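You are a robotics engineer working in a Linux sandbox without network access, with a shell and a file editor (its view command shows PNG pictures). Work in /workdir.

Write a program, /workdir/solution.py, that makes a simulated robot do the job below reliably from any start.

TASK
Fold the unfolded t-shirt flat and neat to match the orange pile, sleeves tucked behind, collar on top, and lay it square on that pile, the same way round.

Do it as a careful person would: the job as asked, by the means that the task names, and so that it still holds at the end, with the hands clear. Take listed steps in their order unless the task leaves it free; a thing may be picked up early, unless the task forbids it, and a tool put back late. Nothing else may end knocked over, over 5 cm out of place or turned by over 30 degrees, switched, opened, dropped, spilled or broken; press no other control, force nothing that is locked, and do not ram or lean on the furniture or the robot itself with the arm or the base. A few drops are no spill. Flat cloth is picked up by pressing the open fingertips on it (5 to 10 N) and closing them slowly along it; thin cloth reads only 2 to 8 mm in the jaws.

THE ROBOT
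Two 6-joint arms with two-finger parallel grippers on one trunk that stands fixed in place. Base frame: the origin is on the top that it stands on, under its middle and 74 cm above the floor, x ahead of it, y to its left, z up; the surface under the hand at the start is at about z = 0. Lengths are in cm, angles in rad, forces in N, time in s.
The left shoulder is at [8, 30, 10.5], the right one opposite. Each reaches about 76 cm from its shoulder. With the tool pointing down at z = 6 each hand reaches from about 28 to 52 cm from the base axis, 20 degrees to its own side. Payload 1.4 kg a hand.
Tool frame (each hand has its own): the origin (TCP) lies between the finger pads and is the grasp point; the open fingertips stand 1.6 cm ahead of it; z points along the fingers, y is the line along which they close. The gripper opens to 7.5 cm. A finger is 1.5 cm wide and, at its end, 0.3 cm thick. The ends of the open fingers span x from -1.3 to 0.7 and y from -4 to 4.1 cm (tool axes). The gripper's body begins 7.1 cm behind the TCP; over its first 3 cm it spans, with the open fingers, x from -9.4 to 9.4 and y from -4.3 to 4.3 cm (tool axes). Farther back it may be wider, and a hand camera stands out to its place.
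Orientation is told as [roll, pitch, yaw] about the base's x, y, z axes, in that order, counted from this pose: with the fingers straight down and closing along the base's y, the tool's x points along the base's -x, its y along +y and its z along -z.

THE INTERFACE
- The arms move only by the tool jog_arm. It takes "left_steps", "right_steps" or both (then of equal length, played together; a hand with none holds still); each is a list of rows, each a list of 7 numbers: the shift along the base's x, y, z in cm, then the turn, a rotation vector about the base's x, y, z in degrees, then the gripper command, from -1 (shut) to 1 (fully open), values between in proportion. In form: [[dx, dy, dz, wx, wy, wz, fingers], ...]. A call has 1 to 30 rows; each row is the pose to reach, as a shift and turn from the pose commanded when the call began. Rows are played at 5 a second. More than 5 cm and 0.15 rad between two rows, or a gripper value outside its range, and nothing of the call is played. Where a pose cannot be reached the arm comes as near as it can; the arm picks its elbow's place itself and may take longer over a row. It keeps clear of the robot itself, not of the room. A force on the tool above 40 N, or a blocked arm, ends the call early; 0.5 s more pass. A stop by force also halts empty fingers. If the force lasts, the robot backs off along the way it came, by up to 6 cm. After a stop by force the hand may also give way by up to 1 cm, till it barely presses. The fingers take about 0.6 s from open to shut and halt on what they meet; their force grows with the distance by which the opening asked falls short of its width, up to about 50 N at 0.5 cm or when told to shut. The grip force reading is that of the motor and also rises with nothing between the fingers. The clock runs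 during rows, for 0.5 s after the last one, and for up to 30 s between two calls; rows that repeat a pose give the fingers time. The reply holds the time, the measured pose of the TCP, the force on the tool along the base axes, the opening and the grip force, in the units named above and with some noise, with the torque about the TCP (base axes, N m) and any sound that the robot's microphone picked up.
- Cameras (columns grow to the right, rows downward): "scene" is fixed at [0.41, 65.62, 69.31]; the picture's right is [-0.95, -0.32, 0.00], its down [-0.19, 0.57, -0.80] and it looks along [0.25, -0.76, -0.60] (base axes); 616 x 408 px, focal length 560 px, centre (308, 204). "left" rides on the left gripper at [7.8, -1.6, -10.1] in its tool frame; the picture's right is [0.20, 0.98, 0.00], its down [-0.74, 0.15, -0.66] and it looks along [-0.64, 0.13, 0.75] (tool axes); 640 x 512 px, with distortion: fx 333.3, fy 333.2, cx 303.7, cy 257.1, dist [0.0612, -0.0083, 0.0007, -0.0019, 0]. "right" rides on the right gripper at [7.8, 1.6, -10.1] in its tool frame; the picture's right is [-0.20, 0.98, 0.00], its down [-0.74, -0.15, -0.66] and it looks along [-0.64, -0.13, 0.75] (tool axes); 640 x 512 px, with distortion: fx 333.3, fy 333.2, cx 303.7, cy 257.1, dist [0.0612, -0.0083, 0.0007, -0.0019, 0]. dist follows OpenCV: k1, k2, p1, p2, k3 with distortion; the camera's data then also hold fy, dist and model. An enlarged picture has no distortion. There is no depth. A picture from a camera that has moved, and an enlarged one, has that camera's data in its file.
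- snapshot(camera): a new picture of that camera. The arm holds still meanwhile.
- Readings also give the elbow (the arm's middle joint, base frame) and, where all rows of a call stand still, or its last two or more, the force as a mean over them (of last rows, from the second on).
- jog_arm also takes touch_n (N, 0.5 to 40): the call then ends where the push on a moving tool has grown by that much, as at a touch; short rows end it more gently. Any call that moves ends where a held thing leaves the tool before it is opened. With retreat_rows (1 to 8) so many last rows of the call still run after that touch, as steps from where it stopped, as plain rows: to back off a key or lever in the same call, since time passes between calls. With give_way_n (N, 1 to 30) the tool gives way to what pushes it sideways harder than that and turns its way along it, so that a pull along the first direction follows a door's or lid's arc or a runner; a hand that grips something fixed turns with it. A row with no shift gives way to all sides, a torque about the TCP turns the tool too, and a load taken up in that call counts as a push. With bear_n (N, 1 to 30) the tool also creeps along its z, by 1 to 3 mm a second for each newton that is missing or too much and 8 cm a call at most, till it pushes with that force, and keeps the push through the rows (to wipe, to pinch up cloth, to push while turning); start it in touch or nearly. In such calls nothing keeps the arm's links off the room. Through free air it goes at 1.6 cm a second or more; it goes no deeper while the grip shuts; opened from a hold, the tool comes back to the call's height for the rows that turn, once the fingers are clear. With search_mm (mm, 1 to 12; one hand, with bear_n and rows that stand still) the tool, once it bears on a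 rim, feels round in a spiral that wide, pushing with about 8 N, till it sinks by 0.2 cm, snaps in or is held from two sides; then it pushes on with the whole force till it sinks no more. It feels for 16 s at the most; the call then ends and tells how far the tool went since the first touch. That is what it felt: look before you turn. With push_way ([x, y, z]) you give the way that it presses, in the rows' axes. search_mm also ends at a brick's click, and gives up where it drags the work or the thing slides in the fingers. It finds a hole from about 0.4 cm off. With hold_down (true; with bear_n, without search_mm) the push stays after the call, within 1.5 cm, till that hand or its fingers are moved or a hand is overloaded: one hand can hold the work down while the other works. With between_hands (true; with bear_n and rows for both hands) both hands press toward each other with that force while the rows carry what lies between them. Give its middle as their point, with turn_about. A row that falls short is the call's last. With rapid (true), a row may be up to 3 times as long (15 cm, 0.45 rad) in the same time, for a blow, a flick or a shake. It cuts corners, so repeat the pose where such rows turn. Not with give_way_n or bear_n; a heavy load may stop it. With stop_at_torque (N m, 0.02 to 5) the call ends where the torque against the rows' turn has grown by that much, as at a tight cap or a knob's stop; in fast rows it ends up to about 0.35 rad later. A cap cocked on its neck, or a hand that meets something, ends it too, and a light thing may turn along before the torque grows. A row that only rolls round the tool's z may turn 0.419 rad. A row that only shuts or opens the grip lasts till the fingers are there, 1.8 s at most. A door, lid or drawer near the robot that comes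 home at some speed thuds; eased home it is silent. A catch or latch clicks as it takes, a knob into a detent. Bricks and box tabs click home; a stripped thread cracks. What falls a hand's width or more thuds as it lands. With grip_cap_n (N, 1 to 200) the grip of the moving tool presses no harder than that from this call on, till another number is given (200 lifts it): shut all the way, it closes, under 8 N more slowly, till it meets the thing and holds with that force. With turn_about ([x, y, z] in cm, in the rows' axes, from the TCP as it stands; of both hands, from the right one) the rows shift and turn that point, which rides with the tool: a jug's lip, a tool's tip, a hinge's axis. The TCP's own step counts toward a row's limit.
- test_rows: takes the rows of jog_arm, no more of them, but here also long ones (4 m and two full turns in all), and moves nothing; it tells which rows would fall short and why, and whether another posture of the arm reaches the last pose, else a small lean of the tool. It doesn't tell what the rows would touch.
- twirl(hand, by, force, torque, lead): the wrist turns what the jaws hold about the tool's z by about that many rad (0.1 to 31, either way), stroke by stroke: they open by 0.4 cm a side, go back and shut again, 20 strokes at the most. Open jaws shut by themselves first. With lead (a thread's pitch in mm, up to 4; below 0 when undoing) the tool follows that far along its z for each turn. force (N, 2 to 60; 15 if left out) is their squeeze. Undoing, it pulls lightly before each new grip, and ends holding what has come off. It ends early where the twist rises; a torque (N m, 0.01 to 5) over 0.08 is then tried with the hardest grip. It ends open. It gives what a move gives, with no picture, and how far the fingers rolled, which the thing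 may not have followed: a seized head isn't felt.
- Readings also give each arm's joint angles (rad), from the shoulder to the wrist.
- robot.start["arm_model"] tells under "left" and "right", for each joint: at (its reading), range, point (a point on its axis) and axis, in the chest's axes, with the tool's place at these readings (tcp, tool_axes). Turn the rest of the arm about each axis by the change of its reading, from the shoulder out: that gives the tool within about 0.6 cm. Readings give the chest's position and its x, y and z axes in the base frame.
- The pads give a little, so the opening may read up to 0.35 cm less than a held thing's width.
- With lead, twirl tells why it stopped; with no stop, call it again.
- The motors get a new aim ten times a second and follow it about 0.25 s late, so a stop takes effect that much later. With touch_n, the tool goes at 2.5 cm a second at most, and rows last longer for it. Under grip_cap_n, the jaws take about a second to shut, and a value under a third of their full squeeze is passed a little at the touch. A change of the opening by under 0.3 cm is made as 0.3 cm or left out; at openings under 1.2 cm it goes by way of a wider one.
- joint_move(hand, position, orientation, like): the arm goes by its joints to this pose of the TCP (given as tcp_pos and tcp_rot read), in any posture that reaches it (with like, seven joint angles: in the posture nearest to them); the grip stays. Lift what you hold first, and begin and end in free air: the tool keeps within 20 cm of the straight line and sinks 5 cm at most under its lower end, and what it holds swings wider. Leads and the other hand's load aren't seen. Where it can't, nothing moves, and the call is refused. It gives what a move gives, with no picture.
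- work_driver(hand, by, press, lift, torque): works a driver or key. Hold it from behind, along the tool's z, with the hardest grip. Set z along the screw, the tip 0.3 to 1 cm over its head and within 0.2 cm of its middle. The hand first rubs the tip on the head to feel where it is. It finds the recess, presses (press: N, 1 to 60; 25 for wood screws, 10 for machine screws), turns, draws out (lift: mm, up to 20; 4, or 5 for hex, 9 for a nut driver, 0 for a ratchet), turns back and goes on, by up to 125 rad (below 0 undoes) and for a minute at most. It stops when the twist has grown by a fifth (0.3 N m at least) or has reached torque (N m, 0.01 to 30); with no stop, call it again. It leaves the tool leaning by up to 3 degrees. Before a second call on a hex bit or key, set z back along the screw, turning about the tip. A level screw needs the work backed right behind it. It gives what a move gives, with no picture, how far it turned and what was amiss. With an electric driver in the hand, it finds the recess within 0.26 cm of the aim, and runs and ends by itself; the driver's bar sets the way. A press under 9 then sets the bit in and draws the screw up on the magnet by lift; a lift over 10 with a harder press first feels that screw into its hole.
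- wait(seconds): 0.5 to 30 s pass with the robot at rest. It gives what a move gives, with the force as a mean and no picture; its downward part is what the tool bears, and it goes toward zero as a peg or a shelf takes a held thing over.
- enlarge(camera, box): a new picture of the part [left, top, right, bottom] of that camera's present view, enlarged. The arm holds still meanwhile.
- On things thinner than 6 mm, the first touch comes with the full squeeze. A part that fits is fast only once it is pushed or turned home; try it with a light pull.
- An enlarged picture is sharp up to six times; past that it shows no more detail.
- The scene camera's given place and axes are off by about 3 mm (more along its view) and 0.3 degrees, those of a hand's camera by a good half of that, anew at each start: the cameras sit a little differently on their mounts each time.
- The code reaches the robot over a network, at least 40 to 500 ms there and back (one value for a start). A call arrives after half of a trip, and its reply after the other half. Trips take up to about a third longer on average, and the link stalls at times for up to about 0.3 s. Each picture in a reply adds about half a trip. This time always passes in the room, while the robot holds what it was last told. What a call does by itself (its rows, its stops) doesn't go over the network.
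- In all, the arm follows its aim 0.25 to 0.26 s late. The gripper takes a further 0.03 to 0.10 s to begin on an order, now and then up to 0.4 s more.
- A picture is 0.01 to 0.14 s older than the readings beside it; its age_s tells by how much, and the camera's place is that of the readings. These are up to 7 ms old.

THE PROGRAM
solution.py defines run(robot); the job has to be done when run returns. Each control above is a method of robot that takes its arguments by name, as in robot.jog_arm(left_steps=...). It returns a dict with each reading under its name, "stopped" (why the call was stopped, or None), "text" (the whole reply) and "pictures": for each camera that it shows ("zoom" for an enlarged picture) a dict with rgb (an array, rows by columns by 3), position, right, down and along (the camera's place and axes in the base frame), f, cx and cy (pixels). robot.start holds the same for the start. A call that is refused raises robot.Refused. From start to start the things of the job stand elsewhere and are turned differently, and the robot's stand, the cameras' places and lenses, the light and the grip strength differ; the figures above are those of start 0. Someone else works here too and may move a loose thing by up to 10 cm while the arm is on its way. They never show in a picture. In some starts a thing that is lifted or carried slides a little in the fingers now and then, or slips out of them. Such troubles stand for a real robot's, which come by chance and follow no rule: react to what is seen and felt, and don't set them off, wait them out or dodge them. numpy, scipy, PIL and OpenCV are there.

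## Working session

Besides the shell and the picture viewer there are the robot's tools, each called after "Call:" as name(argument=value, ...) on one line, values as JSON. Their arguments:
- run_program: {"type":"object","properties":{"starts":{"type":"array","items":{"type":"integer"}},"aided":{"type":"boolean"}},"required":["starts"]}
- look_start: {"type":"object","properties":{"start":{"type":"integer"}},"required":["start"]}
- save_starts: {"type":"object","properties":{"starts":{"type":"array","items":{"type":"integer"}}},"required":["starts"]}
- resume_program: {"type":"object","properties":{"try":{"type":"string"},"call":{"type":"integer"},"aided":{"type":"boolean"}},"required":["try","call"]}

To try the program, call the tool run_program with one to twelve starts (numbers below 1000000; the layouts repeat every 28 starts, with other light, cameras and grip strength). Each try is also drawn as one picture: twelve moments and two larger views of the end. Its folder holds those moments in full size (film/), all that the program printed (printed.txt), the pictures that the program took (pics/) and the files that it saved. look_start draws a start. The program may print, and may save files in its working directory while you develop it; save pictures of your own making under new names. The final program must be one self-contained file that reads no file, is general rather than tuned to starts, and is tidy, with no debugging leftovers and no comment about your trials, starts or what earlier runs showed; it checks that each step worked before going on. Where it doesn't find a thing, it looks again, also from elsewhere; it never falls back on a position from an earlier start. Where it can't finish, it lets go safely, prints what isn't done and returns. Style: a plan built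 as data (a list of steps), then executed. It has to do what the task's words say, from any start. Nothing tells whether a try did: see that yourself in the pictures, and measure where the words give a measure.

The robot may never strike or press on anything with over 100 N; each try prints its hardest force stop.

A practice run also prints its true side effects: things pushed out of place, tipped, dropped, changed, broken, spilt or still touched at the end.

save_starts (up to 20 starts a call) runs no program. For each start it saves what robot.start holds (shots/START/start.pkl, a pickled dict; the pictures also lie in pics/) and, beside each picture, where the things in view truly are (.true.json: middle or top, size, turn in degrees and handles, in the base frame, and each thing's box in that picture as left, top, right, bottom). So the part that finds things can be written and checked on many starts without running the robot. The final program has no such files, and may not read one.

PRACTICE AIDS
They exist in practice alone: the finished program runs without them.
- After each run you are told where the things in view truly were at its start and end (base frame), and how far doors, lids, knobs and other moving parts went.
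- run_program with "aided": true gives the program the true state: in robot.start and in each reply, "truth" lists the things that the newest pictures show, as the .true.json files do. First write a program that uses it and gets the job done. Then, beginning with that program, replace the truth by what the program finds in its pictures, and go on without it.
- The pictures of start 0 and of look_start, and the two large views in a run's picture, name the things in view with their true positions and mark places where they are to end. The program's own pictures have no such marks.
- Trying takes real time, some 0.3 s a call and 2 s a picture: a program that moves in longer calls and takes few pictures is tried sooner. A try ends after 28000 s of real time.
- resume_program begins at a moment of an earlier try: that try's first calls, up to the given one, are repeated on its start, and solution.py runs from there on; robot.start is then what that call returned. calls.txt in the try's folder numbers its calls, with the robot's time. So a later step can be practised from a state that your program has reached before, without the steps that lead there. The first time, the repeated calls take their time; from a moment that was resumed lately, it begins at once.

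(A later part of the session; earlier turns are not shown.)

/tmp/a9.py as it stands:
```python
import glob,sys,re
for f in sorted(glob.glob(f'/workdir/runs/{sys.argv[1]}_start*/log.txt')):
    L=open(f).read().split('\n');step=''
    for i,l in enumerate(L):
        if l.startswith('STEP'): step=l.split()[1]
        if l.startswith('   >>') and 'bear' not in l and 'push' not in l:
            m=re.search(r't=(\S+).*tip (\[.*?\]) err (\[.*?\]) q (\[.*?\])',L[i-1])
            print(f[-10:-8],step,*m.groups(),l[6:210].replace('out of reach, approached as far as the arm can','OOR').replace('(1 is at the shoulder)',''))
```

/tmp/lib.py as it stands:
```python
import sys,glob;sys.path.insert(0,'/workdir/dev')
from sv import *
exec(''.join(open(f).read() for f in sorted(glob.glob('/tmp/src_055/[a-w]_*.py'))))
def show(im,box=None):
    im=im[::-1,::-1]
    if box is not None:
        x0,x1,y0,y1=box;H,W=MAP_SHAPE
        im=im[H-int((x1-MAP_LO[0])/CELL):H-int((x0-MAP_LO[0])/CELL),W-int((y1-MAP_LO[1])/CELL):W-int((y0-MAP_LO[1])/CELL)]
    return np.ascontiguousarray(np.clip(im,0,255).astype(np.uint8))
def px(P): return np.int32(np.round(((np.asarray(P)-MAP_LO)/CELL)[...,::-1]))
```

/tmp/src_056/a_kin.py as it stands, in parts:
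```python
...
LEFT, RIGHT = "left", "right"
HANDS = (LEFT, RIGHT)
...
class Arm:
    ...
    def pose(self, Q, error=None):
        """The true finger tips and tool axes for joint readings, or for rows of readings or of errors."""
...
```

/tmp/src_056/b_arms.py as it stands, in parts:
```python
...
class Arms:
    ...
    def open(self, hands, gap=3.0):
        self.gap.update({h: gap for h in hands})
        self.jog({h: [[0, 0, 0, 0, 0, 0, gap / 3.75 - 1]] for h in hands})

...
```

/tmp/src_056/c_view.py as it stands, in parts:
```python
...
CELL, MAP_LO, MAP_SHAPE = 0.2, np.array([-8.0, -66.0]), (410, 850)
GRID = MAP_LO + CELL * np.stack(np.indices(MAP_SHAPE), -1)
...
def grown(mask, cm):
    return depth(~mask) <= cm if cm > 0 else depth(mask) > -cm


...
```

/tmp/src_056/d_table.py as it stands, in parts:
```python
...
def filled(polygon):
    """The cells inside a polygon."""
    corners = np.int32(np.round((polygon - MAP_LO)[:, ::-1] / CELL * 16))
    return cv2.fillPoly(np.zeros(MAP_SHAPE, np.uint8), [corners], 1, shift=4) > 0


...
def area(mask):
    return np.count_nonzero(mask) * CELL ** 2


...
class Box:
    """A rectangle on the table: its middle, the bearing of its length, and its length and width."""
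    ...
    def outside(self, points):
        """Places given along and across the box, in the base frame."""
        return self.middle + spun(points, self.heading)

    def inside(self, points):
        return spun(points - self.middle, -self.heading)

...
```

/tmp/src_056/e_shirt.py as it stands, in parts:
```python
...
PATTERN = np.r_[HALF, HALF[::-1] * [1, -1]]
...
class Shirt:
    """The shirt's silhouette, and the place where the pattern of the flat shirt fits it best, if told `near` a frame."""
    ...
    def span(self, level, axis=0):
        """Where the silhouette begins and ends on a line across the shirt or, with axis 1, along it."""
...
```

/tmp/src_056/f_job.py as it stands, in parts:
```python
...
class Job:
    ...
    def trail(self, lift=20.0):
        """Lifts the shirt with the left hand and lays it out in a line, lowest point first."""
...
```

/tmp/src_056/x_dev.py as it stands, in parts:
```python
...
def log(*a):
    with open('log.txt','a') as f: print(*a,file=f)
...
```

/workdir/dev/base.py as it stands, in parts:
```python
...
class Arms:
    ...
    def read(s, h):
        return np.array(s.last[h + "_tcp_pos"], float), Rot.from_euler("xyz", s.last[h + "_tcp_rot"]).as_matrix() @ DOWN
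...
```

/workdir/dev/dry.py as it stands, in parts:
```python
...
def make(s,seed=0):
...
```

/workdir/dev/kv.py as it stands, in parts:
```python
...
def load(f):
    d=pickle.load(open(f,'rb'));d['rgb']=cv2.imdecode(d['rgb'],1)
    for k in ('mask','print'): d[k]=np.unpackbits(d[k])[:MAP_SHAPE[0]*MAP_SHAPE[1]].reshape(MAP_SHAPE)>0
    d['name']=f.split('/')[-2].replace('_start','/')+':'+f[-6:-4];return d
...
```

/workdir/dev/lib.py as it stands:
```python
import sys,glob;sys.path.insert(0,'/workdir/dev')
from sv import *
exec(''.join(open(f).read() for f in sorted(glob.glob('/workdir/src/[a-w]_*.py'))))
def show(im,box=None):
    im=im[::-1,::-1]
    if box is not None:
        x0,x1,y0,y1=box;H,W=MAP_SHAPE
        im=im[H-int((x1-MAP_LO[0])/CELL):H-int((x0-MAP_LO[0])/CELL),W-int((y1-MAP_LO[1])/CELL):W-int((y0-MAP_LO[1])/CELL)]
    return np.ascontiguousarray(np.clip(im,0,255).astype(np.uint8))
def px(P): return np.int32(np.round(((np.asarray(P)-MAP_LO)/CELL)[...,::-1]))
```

```bash
cd /workdir && grep -A22 "^STEP take_back" runs/056_start99/log.txt | cut -c1-260; echo; grep -B12 -A3 "fell short" runs/056_start96/log.txt | cut -c1-260; python /tmp/a9.py 056 | cut -c1-220 | head -50
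```

```text
STEP take_back () 456.0
t=458.4 real 2/2.4 l tip [10.9 56.7 13. ] err [ 0.  -0.2  0.1] q [ 1.54  0.05  1.69  1.32 -0.01  0.95] F [0.7, 1.7, 2.8] gap 4.52 0.1
t=459.8 real 6/1.4 l tip [10.8 56.9  5.8] err [-0.1  0.  -0.1] q [ 1.54  0.12  1.9   1.09 -0.01  0.95] F [0.2, 2.4, 1.2] gap 4.52 0.1
t=462.8 real 29/3.0 l tip [11.4 57.6  5.1] err [ 0.6  0.6 -0.7] q [ 1.55  0.12  1.93  1.03 -0.05  0.95] F [-0.7, 2.7, 11.0] gap 0.72 38.8
t=467.5 real 46/4.7 l tip [17.9 42.6 45.8] err [-4.1  8.2 -1.4] q [ 1.62 -0.58  1.08  1.55 -0.46  1.52] F [-0.7, -0.3, -4.9] gap 0.68 36.0
   >> ['left hand out of reach, approached as far as the arm can: row 17 (row 17: joint 4 at its end (1 is at the shoulder); short by 2.4 cm and 0.122 rad)']
t=468.3 real 6/0.8 l tip [18.4 41.5 46.2] err [-23.7  52.6  -5.2] q [ 1.48 -0.59  1.06  1.55 -0.38  1.58] F [0.2, -0.4, -3.2] gap 0.64 35.6
   >> ['left hand out of reach, approached as far as the arm can: row 1 (row 1: joint 4 at its end (1 is at the shoulder); short by 3.4 cm and 0.105 rad)']
TROUBLE take_back Trouble('a move fell short') line ['trail', 'carry']
t=471.8 real 29/3.5 l tip [18.6 41.2  9.2] err [ 0.2 -0.2  0.2] q [ 1.62 -1.04  2.65  1.05 -0.55  1.03] F [-1.5, 0.0, 1.3] gap 0.64 35.6
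t=472.8 real 11/1.0 l tip [18.6 41.2  9.1] err [-0.  -0.  -0.1] q [ 1.62 -1.04  2.65  1.05 -0.55  1.02] F [-0.1, -0.3, 1.2] gap 3.96 0.0
t=474.3 real 12/1.5 l tip [18.5 41.2 17.9] err [-0.  -0.  -0.2] q [ 1.63 -0.93  2.28  1.29 -0.55  1.03] F [0.6, 0.1, -2.6] gap 3.96 0.1
t=475.0 real 5/0.7 r tip [ 31.9 -35.9  22. ] err [0. 0. 0.] q [-0.2  -0.13  1.5   1.42 -0.01  0.22] F [0.3, 0.3, 0.7] gap 4.0 0.1
t=475.9 real 4/0.9 r tip [ 31.9 -36.1  21.9] err [-0.  -0.  -0.1] q [-0.17 -0.13  1.51  1.42 -0.07  0.18] F [3.7, -1.4, 3.1] gap 4.0 0.0
STEP draw_out () 475.9
t=479.5 real 2/3.6 l tip [46.4 20.8 36.6] err [0.1 0.1 0.2] q [-0.04  0.12  0.93  1.34 -0.22  1.88] F [-2.7, -0.7, -3.4] gap 1.24 0.0
   align [-0.1 -0.   0. ] eye [41. 17. 49.]
t=483.2 real 2/3.7 l tip [27.4 10.6 38. ] err [-0.  -0.2 -0. ] q [-0.54 -0.26  1.15  1.4  -0.12  1.3 ] F [-0.1, 0.2, -1.6] gap 1.24 0.0
   align [-0.  0.  0.] eye [16. 10. 46.]
t=487.3 real 3/4.1 l tip [63.5 32.4 27.4] err [-0.2  0.2  0.1] q [ 0.17  0.58  0.75  1.02 -0.21  1.94] F [-3.7, -1.1, -2.3] gap 1.24 0.0
   align [-0.3  0.  -0.1] eye [58. 27. 39.]
t=491.2 real 3/3.9 l tip [41.8  6.7 31.9] err [ 0.2 -0.1 -0.2] q [-0.32  0.22  0.99  1.37 -0.43  1.84] F [2.5, -1.6, 2.8] gap 1.24 0.0
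   align [-0.1 -0.  -0. ] eye [38.  6. 45.]

t=697.1 real 5/6.9 l tip [27.   9.9 40.8] err [ 0.1 -0.   0.3] q [-0.45 -0.22  1.03  1.42 -0.3   1.22] F [0.5, 0.8, 0.5] gap 1.28 0.1
   align [-0.2  0.1 -0.1] eye [15. 11. 48.]
t=702.6 real 4/5.5 l tip [29.3 54.3 38.4] err [-0.3  0.3 -0.4] q [ 1.16 -0.17  1.19  1.36 -0.46  1.95] F [0.2, 0.5, 1.9] gap 1.28 0.1
   align [-0.4 -0.1 -0.2] eye [28. 49. 51.]
   KEEP 17 draw_out {'own_corners': [[47.2, 37.4, 2.7], [48.1, 30.6, 0.4], [42.0, 27.1, 0.8], [44.5, 40.0, 2.7]], 'neck': [51.4, 36.3, 0.2], 'lies_open': 0.26, 'top_z': 6.1}
   fit [39.8 50.7] -31 [0.99 0.82] [0.43 0.82] [0.   0.32] [0.   0.04] [0. 0.] up True open False 355
t=709.6 real 5/7.0 l tip [40.8 28.2  8.4] err [ 0.2 -0.1  0.2] q [-0.07  0.4   1.42  1.23 -0.07 -0.36] F [2.5, -0.9, 1.2] gap 4.0 0.1
t=711.1 real 4/1.5 l tip [40.6 28.3  1.4] err [-0.  -0.   0.2] q [-0.08  0.5   1.56  1.05 -0.05 -0.37] F [-0.2, 0.1, 0.7] gap 4.0 0.0
t=718.5 real 43/7.4 l tip [40.7 28.7 -0.2] err [ 0.1  0.4 -1.6] q [-0.08  0.52  1.61  0.98 -0.02 -0.37] F [2.7, 0.0, 8.2] gap 0.35 20.8
t=725.4 real 39/6.9 l tip [43.9 -6.5 51.3] err [-0.2 -0.4 -0.8] q [-0.82  0.55  0.14  1.08 -0.07 -1.91] F [0.2, -1.4, 2.1] gap 0.35 20.0
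t=726.9 real 6/1.5 l tip [44.1 -2.3 49.6] err [ -0.7 -54.   46.9] q [-0.76  0.55  0.05  1.27 -0.06 -1.88] F [0.1, -1.7, 2.3] gap 0.35 20.3
   >> ['left hand out of reach, approached as far as the arm can: row 2 (row 2: joint 3 at its end (1 is at the shoulder); short by 2.3 cm and 0.052 rad)']
TROUBLE draw_out Trouble('a move fell short') line ['trail', 'carry']
t=728.4 real 7/1.5 l tip [44.1 -2.5 44.1] err [-0.7  0.4 34.9] q [-0.75  0.57  0.09  1.4  -0.1  -1.9 ] F [-1.2, 0.1, -5.3] gap 0.35 20.1
   >> ['left hand out of reach, approached as far as the arm can: row 3 (row 3: joint 3 at its end (1 is at the shoulder); short by 3.0 cm and 0.035 rad)']
t=729.4 real 9/1.0 l tip [44.1 -2.6 44.5] err [ 0.  -0.1  0.4] q [-0.75  0.6   0.03  1.42 -0.1  -1.9 ] F [1.2, -1.2, 3.0] gap 4.06 0.1
00 lay_flat 1167.1 [33.7 15.5  9.4] [ 0.7 -1.   1.1] [ 1.05  0.8   0.76  1.14 -0.16 -0.45] ['right hand OOR: row 13 (row 13: the arm would meet the other arm; short by 1.5 cm and 0.0 rad)']
00 lay_flat 1168.0 [33.4 15.8  7.3] [ 0.4 -0.8  6.1] [ 1.06  0.82  0.8   1.1  -0.16 -0.47] ['left hand OOR: row 1 (row 1: the arm would meet the other arm; short by 0.9 cm and 0.017 rad)']
96 draw_out 726.9 [44.1 -2.3 49.6] [ -0.7 -54.   46.9] [-0.76  0.55  0.05  1.27 -0.06 -1.88] ['left hand OOR: row 2 (row 2: joint 3 at its end ; short by 2.3 cm and 0.052 rad)']
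96 draw_out 728.4 [44.1 -2.5 44.1] [-0.7  0.4 34.9] [-0.75  0.57  0.09  1.4  -0.1  -1.9 ] ['left hand OOR: row 3 (row 3: joint 3 at its end ; short by 3.0 cm and 0.035 rad)']
99 take_back 467.5 [17.9 42.6 45.8] [-4.1  8.2 -1.4] [ 1.62 -0.58  1.08  1.55 -0.46  1.52] ['left hand OOR: row 17 (row 17: joint 4 at its end ; short by 2.4 cm and 0.122 rad)']
99 take_back 468.3 [18.4 41.5 46.2] [-23.7  52.6  -5.2] [ 1.48 -0.59  1.06  1.55 -0.38  1.58] ['left hand OOR: row 1 (row 1: joint 4 at its end ; short by 3.4 cm and 0.105 rad)']
```

```bash
cd /workdir && cat > /tmp/b2.py <<'EOF'
import sys,re,pickle;sys.path.insert(0,'/workdir/dev')
from dry import *
np.set_printoptions(precision=2,suppress=True,linewidth=200)
j=make(15);a=j.arms;st=pickle.load(open('/workdir/runs/056_start99/state.pkl','rb'))
for h in HANDS:a.arm[h].error=st['err'][h]
print(st['err'][LEFT])
j.worst=dict(tub=99,arm=99,route=0,turn=0,tilt=0,unlevel=0)
a.q[LEFT]=np.array([1.55,0.12,1.93,1.03,-0.05,0.95]);a.q[RIGHT]=np.array([-0.2,-0.13,1.5,1.42,0,0.22])
pl=a.play
def play(paths,*x,**k):
    for q in paths[LEFT]: print(q,a.arm[LEFT].pose(q)[0],a.arm[LEFT].pose(q)[1][:,2])
    return pl(paths,*x,**k)
a.play=play
j.trail(45.)
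EOF
python /tmp/b2.py | head -40; grep -n "jog_arm" runs/056_start99/calls.txt | sed -n 1,3p | cut -c1-300
```

```text
[ 0.01  0.01 -0.03  0.05  0.02 -0.   -0.38  0.04 -0.15  0.74 -0.18 -0.29]
[ 1.56  0.05  1.78  1.2  -0.06  0.96] [11.3  57.55 10.91] [ 0.04  0.08 -1.  ]
[ 1.56  0.04  1.57  1.39 -0.07  0.98] [11.3  57.55 16.59] [ 0.05  0.11 -0.99]
[ 1.56 -0.08  1.46  1.42 -0.07  0.94] [11.3  57.55 22.27] [ 0.05  0.3  -0.95]
[ 1.6  -0.17  1.36  1.42 -0.12  1.03] [11.3  57.55 27.96] [ 0.08  0.48 -0.87]
[ 1.65 -0.23  1.25  1.42 -0.18  1.19] [11.3  57.55 33.64] [ 0.11  0.62 -0.77]
[ 1.67 -0.23  1.08  1.42 -0.21  1.24] [11.3  57.55 39.32] [ 0.11  0.75 -0.66]
[ 1.75 -0.22  0.93  1.42 -0.32  1.47] [11.3  57.55 45.  ] [ 0.15  0.83 -0.53]
[ 1.76 -0.4   1.08  1.42 -0.43  1.54] [13.82 52.28 45.54] [ 0.24  0.84 -0.49]
[ 1.66 -0.54  1.13  1.42 -0.42  1.48] [16.33 47.01 46.08] [ 0.31  0.85 -0.42]
[ 1.36 -0.64  1.16  1.42 -0.31  1.6 ] [18.85 41.73 46.62] [ 0.46  0.81 -0.37]
[ 1.02 -0.69  1.18  1.42 -0.29  1.75] [21.36 36.46 47.15] [ 0.7   0.63 -0.35]
[ 0.69 -0.65  1.17  1.42 -0.35  1.85] [23.88 31.19 47.69] [ 0.88  0.31 -0.37]
[ 0.39 -0.55  1.13  1.42 -0.45  1.99] [26.39 25.91 48.23] [ 0.91 -0.07 -0.4 ]
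[ 0.1  -0.39  1.02  1.42 -0.46  1.99] [28.91 20.64 48.77] [ 0.83 -0.34 -0.44]
[-0.17 -0.2   0.85  1.42 -0.38  1.99] [31.42 15.37 49.31] [ 0.74 -0.48 -0.47]
[-0.31 -0.    0.65  1.42 -0.41  1.99] [33.94 10.09 49.85] [ 0.64 -0.61 -0.47]
[-0.47  0.12  0.58  1.29 -0.32  1.99] [36.45  4.82 50.38] [ 0.64 -0.65 -0.42]
[-0.59  0.21  0.58  1.1  -0.21  1.99] [38.97 -0.45 50.92] [ 0.66 -0.67 -0.34]
[-0.68  0.31  0.58  0.89 -0.14  1.99] [41.48 -5.73 51.46] [ 0.68 -0.7  -0.23]
[-0.74  0.42  0.58  0.63 -0.08  1.99] [ 44. -11.  52.] [ 0.69 -0.71 -0.1 ]
[-0.67  0.27  0.76  0.74 -0.07  1.89] [44.   -6.   49.25] [ 0.73 -0.64 -0.22]
[-0.59  0.1   1.03  0.7  -0.07  1.79] [44.  -1.  46.5] [ 0.77 -0.57 -0.28]
[-0.49 -0.08  1.33  0.59 -0.08  1.71] [44.    4.   43.75] [ 0.82 -0.5  -0.28]
[-0.37 -0.25  1.61  0.44 -0.11  1.67] [44.  9. 41.] [ 0.86 -0.43 -0.26]
[-0.28 -0.38  1.88  0.27 -0.12  1.66] [44.   12.9  37.15] [ 0.9  -0.36 -0.24]
[-0.19 -0.48  2.12  0.11 -0.12  1.66] [44.  16.8 33.3] [ 0.94 -0.27 -0.21]
[-0.09 -0.55  2.33 -0.04 -0.11  1.67] [44.   20.7  29.45] [ 0.96 -0.18 -0.2 ]
[ 0.02 -0.58  2.51 -0.19 -0.12  1.69] [44.  24.6 25.6] [ 0.98 -0.08 -0.19]
[ 0.13 -0.56  2.65 -0.36 -0.13  1.7 ] [44.   28.5  21.75] [ 0.98  0.02 -0.19]
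[ 0.24 -0.48  2.77 -0.53 -0.14  1.71] [44.  32.4 17.9] [ 0.97  0.12 -0.21]
[ 0.35 -0.33  2.84 -0.73 -0.15  1.69] [44.   36.3  14.05] [ 0.95  0.21 -0.23]
[ 0.44 -0.12  2.87 -0.94 -0.15  1.66] [44.  40.2 10.2] [ 0.92  0.3  -0.26]
[ 0.51  0.04  2.83 -1.05 -0.11  1.29] [44.   44.1   6.35] [ 0.88  0.39 -0.28]
[ 0.49  0.08  2.66 -0.75  0.07  0.9 ] [44.  48.   2.5] [ 0.75  0.5  -0.44]
[ 0.49 -0.08  2.63 -0.6   0.08  0.9 ] [44. 48.  7.] [ 0.76  0.52 -0.4 ]
[ 0.48 -0.21  2.54 -0.4   0.1   0.91] [44.  48.  11.5] [ 0.76  0.53 -0.38]
1:1 6.2 s jog_arm
3:3 9.0 s jog_arm
6:6 13.5 s jog_arm
```

```bash
cd /workdir && cat > /tmp/b3.py <<'EOF'
import sys,re,glob;sys.path.insert(0,'/workdir/dev')
from kv import *
class V:pass
for R in sys.argv[1:]:
  for r in sorted(glob.glob(f'/workdir/runs/{R}_start*')):
    L=open(r+'/log.txt').read().split('\n')
    for a,b in zip(L,L[1:]):
        if 'KEEP' in a and ' lay_flat' in a:
            n=int(a.split()[1]);d=load(f'{r}/view{n:02d}.pkl');m=re.match(r'   fit \[(.*?)\] (\S+)',b);F=Box([float(x) for x in m.group(1).split()],float(m.group(2)),(0,0))
            v=V();v.print=d['print'] if d['print'].shape==MAP_SHAPE else np.unpackbits(d['print'])[:np.prod(MAP_SHAPE)].reshape(MAP_SHAPE)>0
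            s=Shirt(v,d['mask'],F);body=filled(s.frame.outside(PATTERN))&(s.frame.inside(GRID)[...,0]>19)
            print(r[-12:],n,b[6:],'missing',round(area(body&~grown(s.mask,2.))),'sleeve',s.span(13).round(1),s.span(15).round(1),re.search(r"'lies_open': ([\d.]+)",a).group(1))
EOF
python /tmp/b3.py 055 056
```

```text
/055_start57 7  [22.1 31.4] -16 [0.99 0.98] [0.9  0.93] [0.4  0.65] [0.82 0.93] [0.7  0.83] up False open True 1371 missing 0 sleeve [-24.4  20.4] [-22.7  20. ] 0.93
/055_start58 5  [21.  30.1] -32 [0.99 0.99] [0.81 0.95] [0.59 0.69] [0.81 0.97] [0.84 0.49] up False open True 1435 missing 0 sleeve [-23.6  22.8] [-22.2  20.3] 0.96
/055_start60 16  [19.8 34.3] -9 [0.97 1.  ] [0.96 0.89] [0.42 0.18] [0.46 0.  ] [0. 0.] up True open False 767 missing 488 sleeve [-14.   19.1] [-10.8  17.7] 0.51
/055_start60 27  [20.8 34.9] -16 [1.   0.98] [0.8  0.96] [0.17 0.66] [0.97 0.93] [0.94 0.95] up False open True 1394 missing 0 sleeve [-23.6  18.8] [-21.8  18.6] 0.91
/055_start61 16  [20.5 20.6] -35 [0.99 0.98] [0.96 0.94] [0.35 0.65] [0.63 0.8 ] [0.8  0.85] up False open True 1338 missing 0 sleeve [-23.4  21.7] [-22.4  18.9] 0.92
/055_start63 15  [21.7 29.2] -30 [0.99 0.99] [0.7  0.94] [0.56 0.77] [0.78 0.94] [0.85 0.68] up False open True 1415 missing 0 sleeve [-22.9  22.3] [-21.9  20.1] 0.93
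/055_start66 26  [23.2 28.1] -10 [0.99 0.99] [0.94 0.95] [0.67 0.08] [0.53 0.34] [0.71 0.09] up False open True 1229 missing 52 sleeve [-14.2  23.2] [-14.1  22.1] 0.82
/055_start66 27  [22.9 30. ] -11 [0.99 0.98] [0.93 0.92] [0.59 0.1 ] [0.91 0.84] [0.77 0.52] up False open True 1346 missing 2 sleeve [-16.5  22.6] [-15.5  21.5] 0.9
/055_start66 28  [22.9 29.6] -9 [1.   0.99] [0.88 0.97] [0.47 0.66] [0.94 0.96] [0.74 0.96] up False open True 1417 missing 0 sleeve [-21.5  22.9] [-19.9  21.7] 0.95
/055_start69 5  [21.2 30.7] -32 [0.99 0.99] [0.97 0.97] [0.4  0.63] [0.57 0.68] [0.71 0.8 ] up False open True 1295 missing 0 sleeve [-22.2  19. ] [-21.4  18.1] 0.88
/055_start76 5  [18.9 35.1] -15 [0.99 0.97] [0.97 0.93] [0.66 0.71] [0.64 0.93] [0.73 0.81] up False open True 1398 missing 0 sleeve [-23.5  21.7] [-22.2  21.1] 0.93
/055_start76 24  [19.7 34.7] -16 [0.99 0.96] [0.81 0.9 ] [0.58 0.69] [0.61 0.91] [0.64 0.9 ] up False open True 1368 missing 0 sleeve [-22.2  20.8] [-21.   19.8] 0.91
/055_start77 5  [21.9 26.1] -6 [0.99 1.  ] [0.83 0.21] [0.17 0.07] [0.34 0.57] [0. 0.] up False open False 1180 missing 100 sleeve [-13.1  20.2] [-13.5  19. ] 0.79
/055_start77 6  [22.3 36.2] -14 [0.98 1.  ] [0.91 0.97] [0.08 0.13] [0.02 0.11] [0. 0.] up False open False 1154 missing 136 sleeve [-16.5  17.8] [-16.9  14.3] 0.77
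/055_start77 7  [25.2 31.6] -24 [0.98 0.87] [0.09 0.39] [0.08 0.  ] [0.4  0.39] [0. 0.] up False open False 956 missing 375 sleeve [-14.4  15.9] [-15.   15.9] 0.64
/055_start77 11  [20.2 32.8] -10 [0.98 1.  ] [0.99 0.95] [0.47 0.13] [0.93 0.63] [0.79 0.61] up False open True 1315 missing 3 sleeve [-17.5  20.3] [-18.2  19.9] 0.87
/055_start79 18  [22.  31.4] -8 [0.98 0.99] [0.97 0.96] [0.67 0.58] [0.65 0.95] [0.54 0.6 ] up False open True 1391 missing 0 sleeve [-20.9  23.7] [-20.5  21.2] 0.92
/055_start82 7  [21.  30.2] -31 [0.98 0.98] [0.89 0.9 ] [0.63 0.65] [0.22 0.86] [0.73 0.68] up False open True 1348 missing 9 sleeve [-22.6  22.2] [-22.3  20.6] 0.9
056_start100 29  [20.4 20.2] -36 [0.99 0.99] [0.9  0.94] [0.15 0.73] [0.5  0.09] [0.01 0.34] up False open True 1130 missing 113 sleeve [-23.1  14.4] [-21.6  14.9] 0.77
056_start102 12  [19.6 19.1] -32 [0.98 0.99] [0.95 0.84] [0.45 0.39] [0.96 0.35] [0.88 0.71] up False open True 1339 missing 0 sleeve [-20.8  23.4] [-19.4  22.2] 0.92
056_start102 30  [20.4 16.8] -34 [0.95 0.94] [0.7  0.51] [0.59 0.33] [0.78 0.86] [0.41 0.28] up False open False 1354 missing 1 sleeve [-19.1  22. ] [-18.4  21.3] 0.92
056_start102 31  [21.1 18.4] -34 [0.61 0.97] [0.68 0.62] [0.68 0.24] [0.93 0.83] [0.73 0.41] up False open False 1364 missing 0 sleeve [-20.2  21.9] [-19.1  21. ] 0.92
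056_start102 32  [20.6 19. ] -34 [0.97 0.91] [0.76 0.57] [0.73 0.25] [0.88 0.93] [0.74 0.47] up False open True 1394 missing 0 sleeve [-20.7  22.1] [-19.6  21.4] 0.95
056_start103 15  [19.  36.3] -19 [1.   0.99] [0.84 0.95] [0.3  0.66] [0.88 0.95] [0.66 0.72] up False open True 1386 missing 0 sleeve [-24.3  20.1] [-21.8  19.7] 0.92
/056_start87 5  [20.6 35.8] -15 [0.99 0.99] [0.97 0.93] [0.24 0.45] [0.42 0.51] [0.01 0.5 ] up False open False 1205 missing 52 sleeve [-21.6  13. ] [-22.3  12.3] 0.81
/056_start87 6  [19.5 35. ] -14 [0.99 1.  ] [0.97 0.97] [0.27 0.61] [0.62 0.89] [0.33 0.85] up False open True 1313 missing 2 sleeve [-22.8  17.4] [-22.1  14.8] 0.89
/056_start87 29  [19.6 34.6] -15 [0.99 1.  ] [0.95 0.95] [0.47 0.65] [0.73 0.84] [0.06 0.58] up False open True 1325 missing 11 sleeve [-22.4  21.3] [-21.5  20.8] 0.89
/056_start90 18  [22.2 30.2] -10 [0.37 0.99] [0.58 0.95] [0.24 0.74] [0.79 0.54] [0.69 0.76] up False open False 1312 missing 1 sleeve [-22.3  18.6] [-21.   18.2] 0.89
/056_start90 19  [22.  31.2] -10 [0.5 1. ] [0.71 0.95] [0.49 0.52] [0.97 0.92] [0.92 0.81] up False open False 1354 missing 0 sleeve [-20.5  21. ] [-19.7  19.8] 0.92
/056_start90 20  [21.7 31.7] -12 [0.49 1.  ] [0.72 0.94] [0.5  0.63] [0.98 0.9 ] [0.95 0.9 ] up False open False 1380 missing 0 sleeve [-21.   21.6] [-20.1  19.9] 0.94
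/056_start90 24  [21.1 30.9] -11 [0.99 1.  ] [0.99 0.92] [0.79 0.48] [0.92 0.51] [0.77 0.87] up False open True 1370 missing 0 sleeve [-19.8  23.1] [-19.7  21.5] 0.92
/056_start92 9  [21.7 32.7] -10 [0.99 0.97] [0.97 0.95] [0.22 0.44] [0.89 0.96] [0.94 0.95] up False open True 1342 missing 0 sleeve [-22.   17.7] [-22.1  18. ] 0.89
/056_start92 30  [23.6 32.3] -9 [0.99 0.98] [0.95 0.91] [0.72 0.4 ] [0.88 0.72] [0.75 0.54] up False open True 1341 missing 6 sleeve [-20.1  22.2] [-20.8  21. ] 0.9
/056_start93 16  [22.  30.1] -21 [0.98 0.98] [0.97 0.88] [0.74 0.25] [0.72 0.72] [0.64 0.14] up False open True 1293 missing 5 sleeve [-18.5  23.1] [-16.2  21.4] 0.87
/056_start95 16  [23.6 27.3] -7 [1. 1.] [0.96 0.95] [0.36 0.57] [0.42 0.79] [0.1  0.75] up False open True 1303 missing 18 sleeve [-23.2  17.1] [-21.8  14.7] 0.87
/056_start95 17  [24.1 28.1] -12 [0.92 0.99] [0.72 0.98] [0.65 0.5 ] [0.94 0.96] [0.82 0.74] up False open True 1403 missing 0 sleeve [-20.8  22.4] [-20.1  21. ] 0.94
/056_start96 9  [20.2 35.6] -15 [0.99 0.98] [0.97 0.92] [0.33 0.59] [0.45 0.93] [0.81 0.9 ] up False open True 1347 missing 1 sleeve [-21.3  20.2] [-20.3  18.6] 0.91
/056_start98 5  [23.4 28.9] -10 [0.99 0.98] [0.8  0.93] [0.42 0.77] [0.61 0.84] [0.83 0.82] up False open True 1359 missing 0 sleeve [-22.8  20.4] [-21.4  19.7] 0.92
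/056_start98 25  [23.8 28.8] -9 [1. 1.] [0.94 0.89] [0.25 0.76] [0.89 0.86] [0.86 0.91] up False open True 1366 missing 0 sleeve [-23.   17.8] [-21.8  17.9] 0.93
/056_start99 5  [21.3 29.7] -31 [0.99 0.99] [0.75 0.96] [0.56 0.71] [0.65 0.88] [0.84 0.75] up False open True 1403 missing 0 sleeve [-23.2  21.3] [-21.8  21.5] 0.94
```

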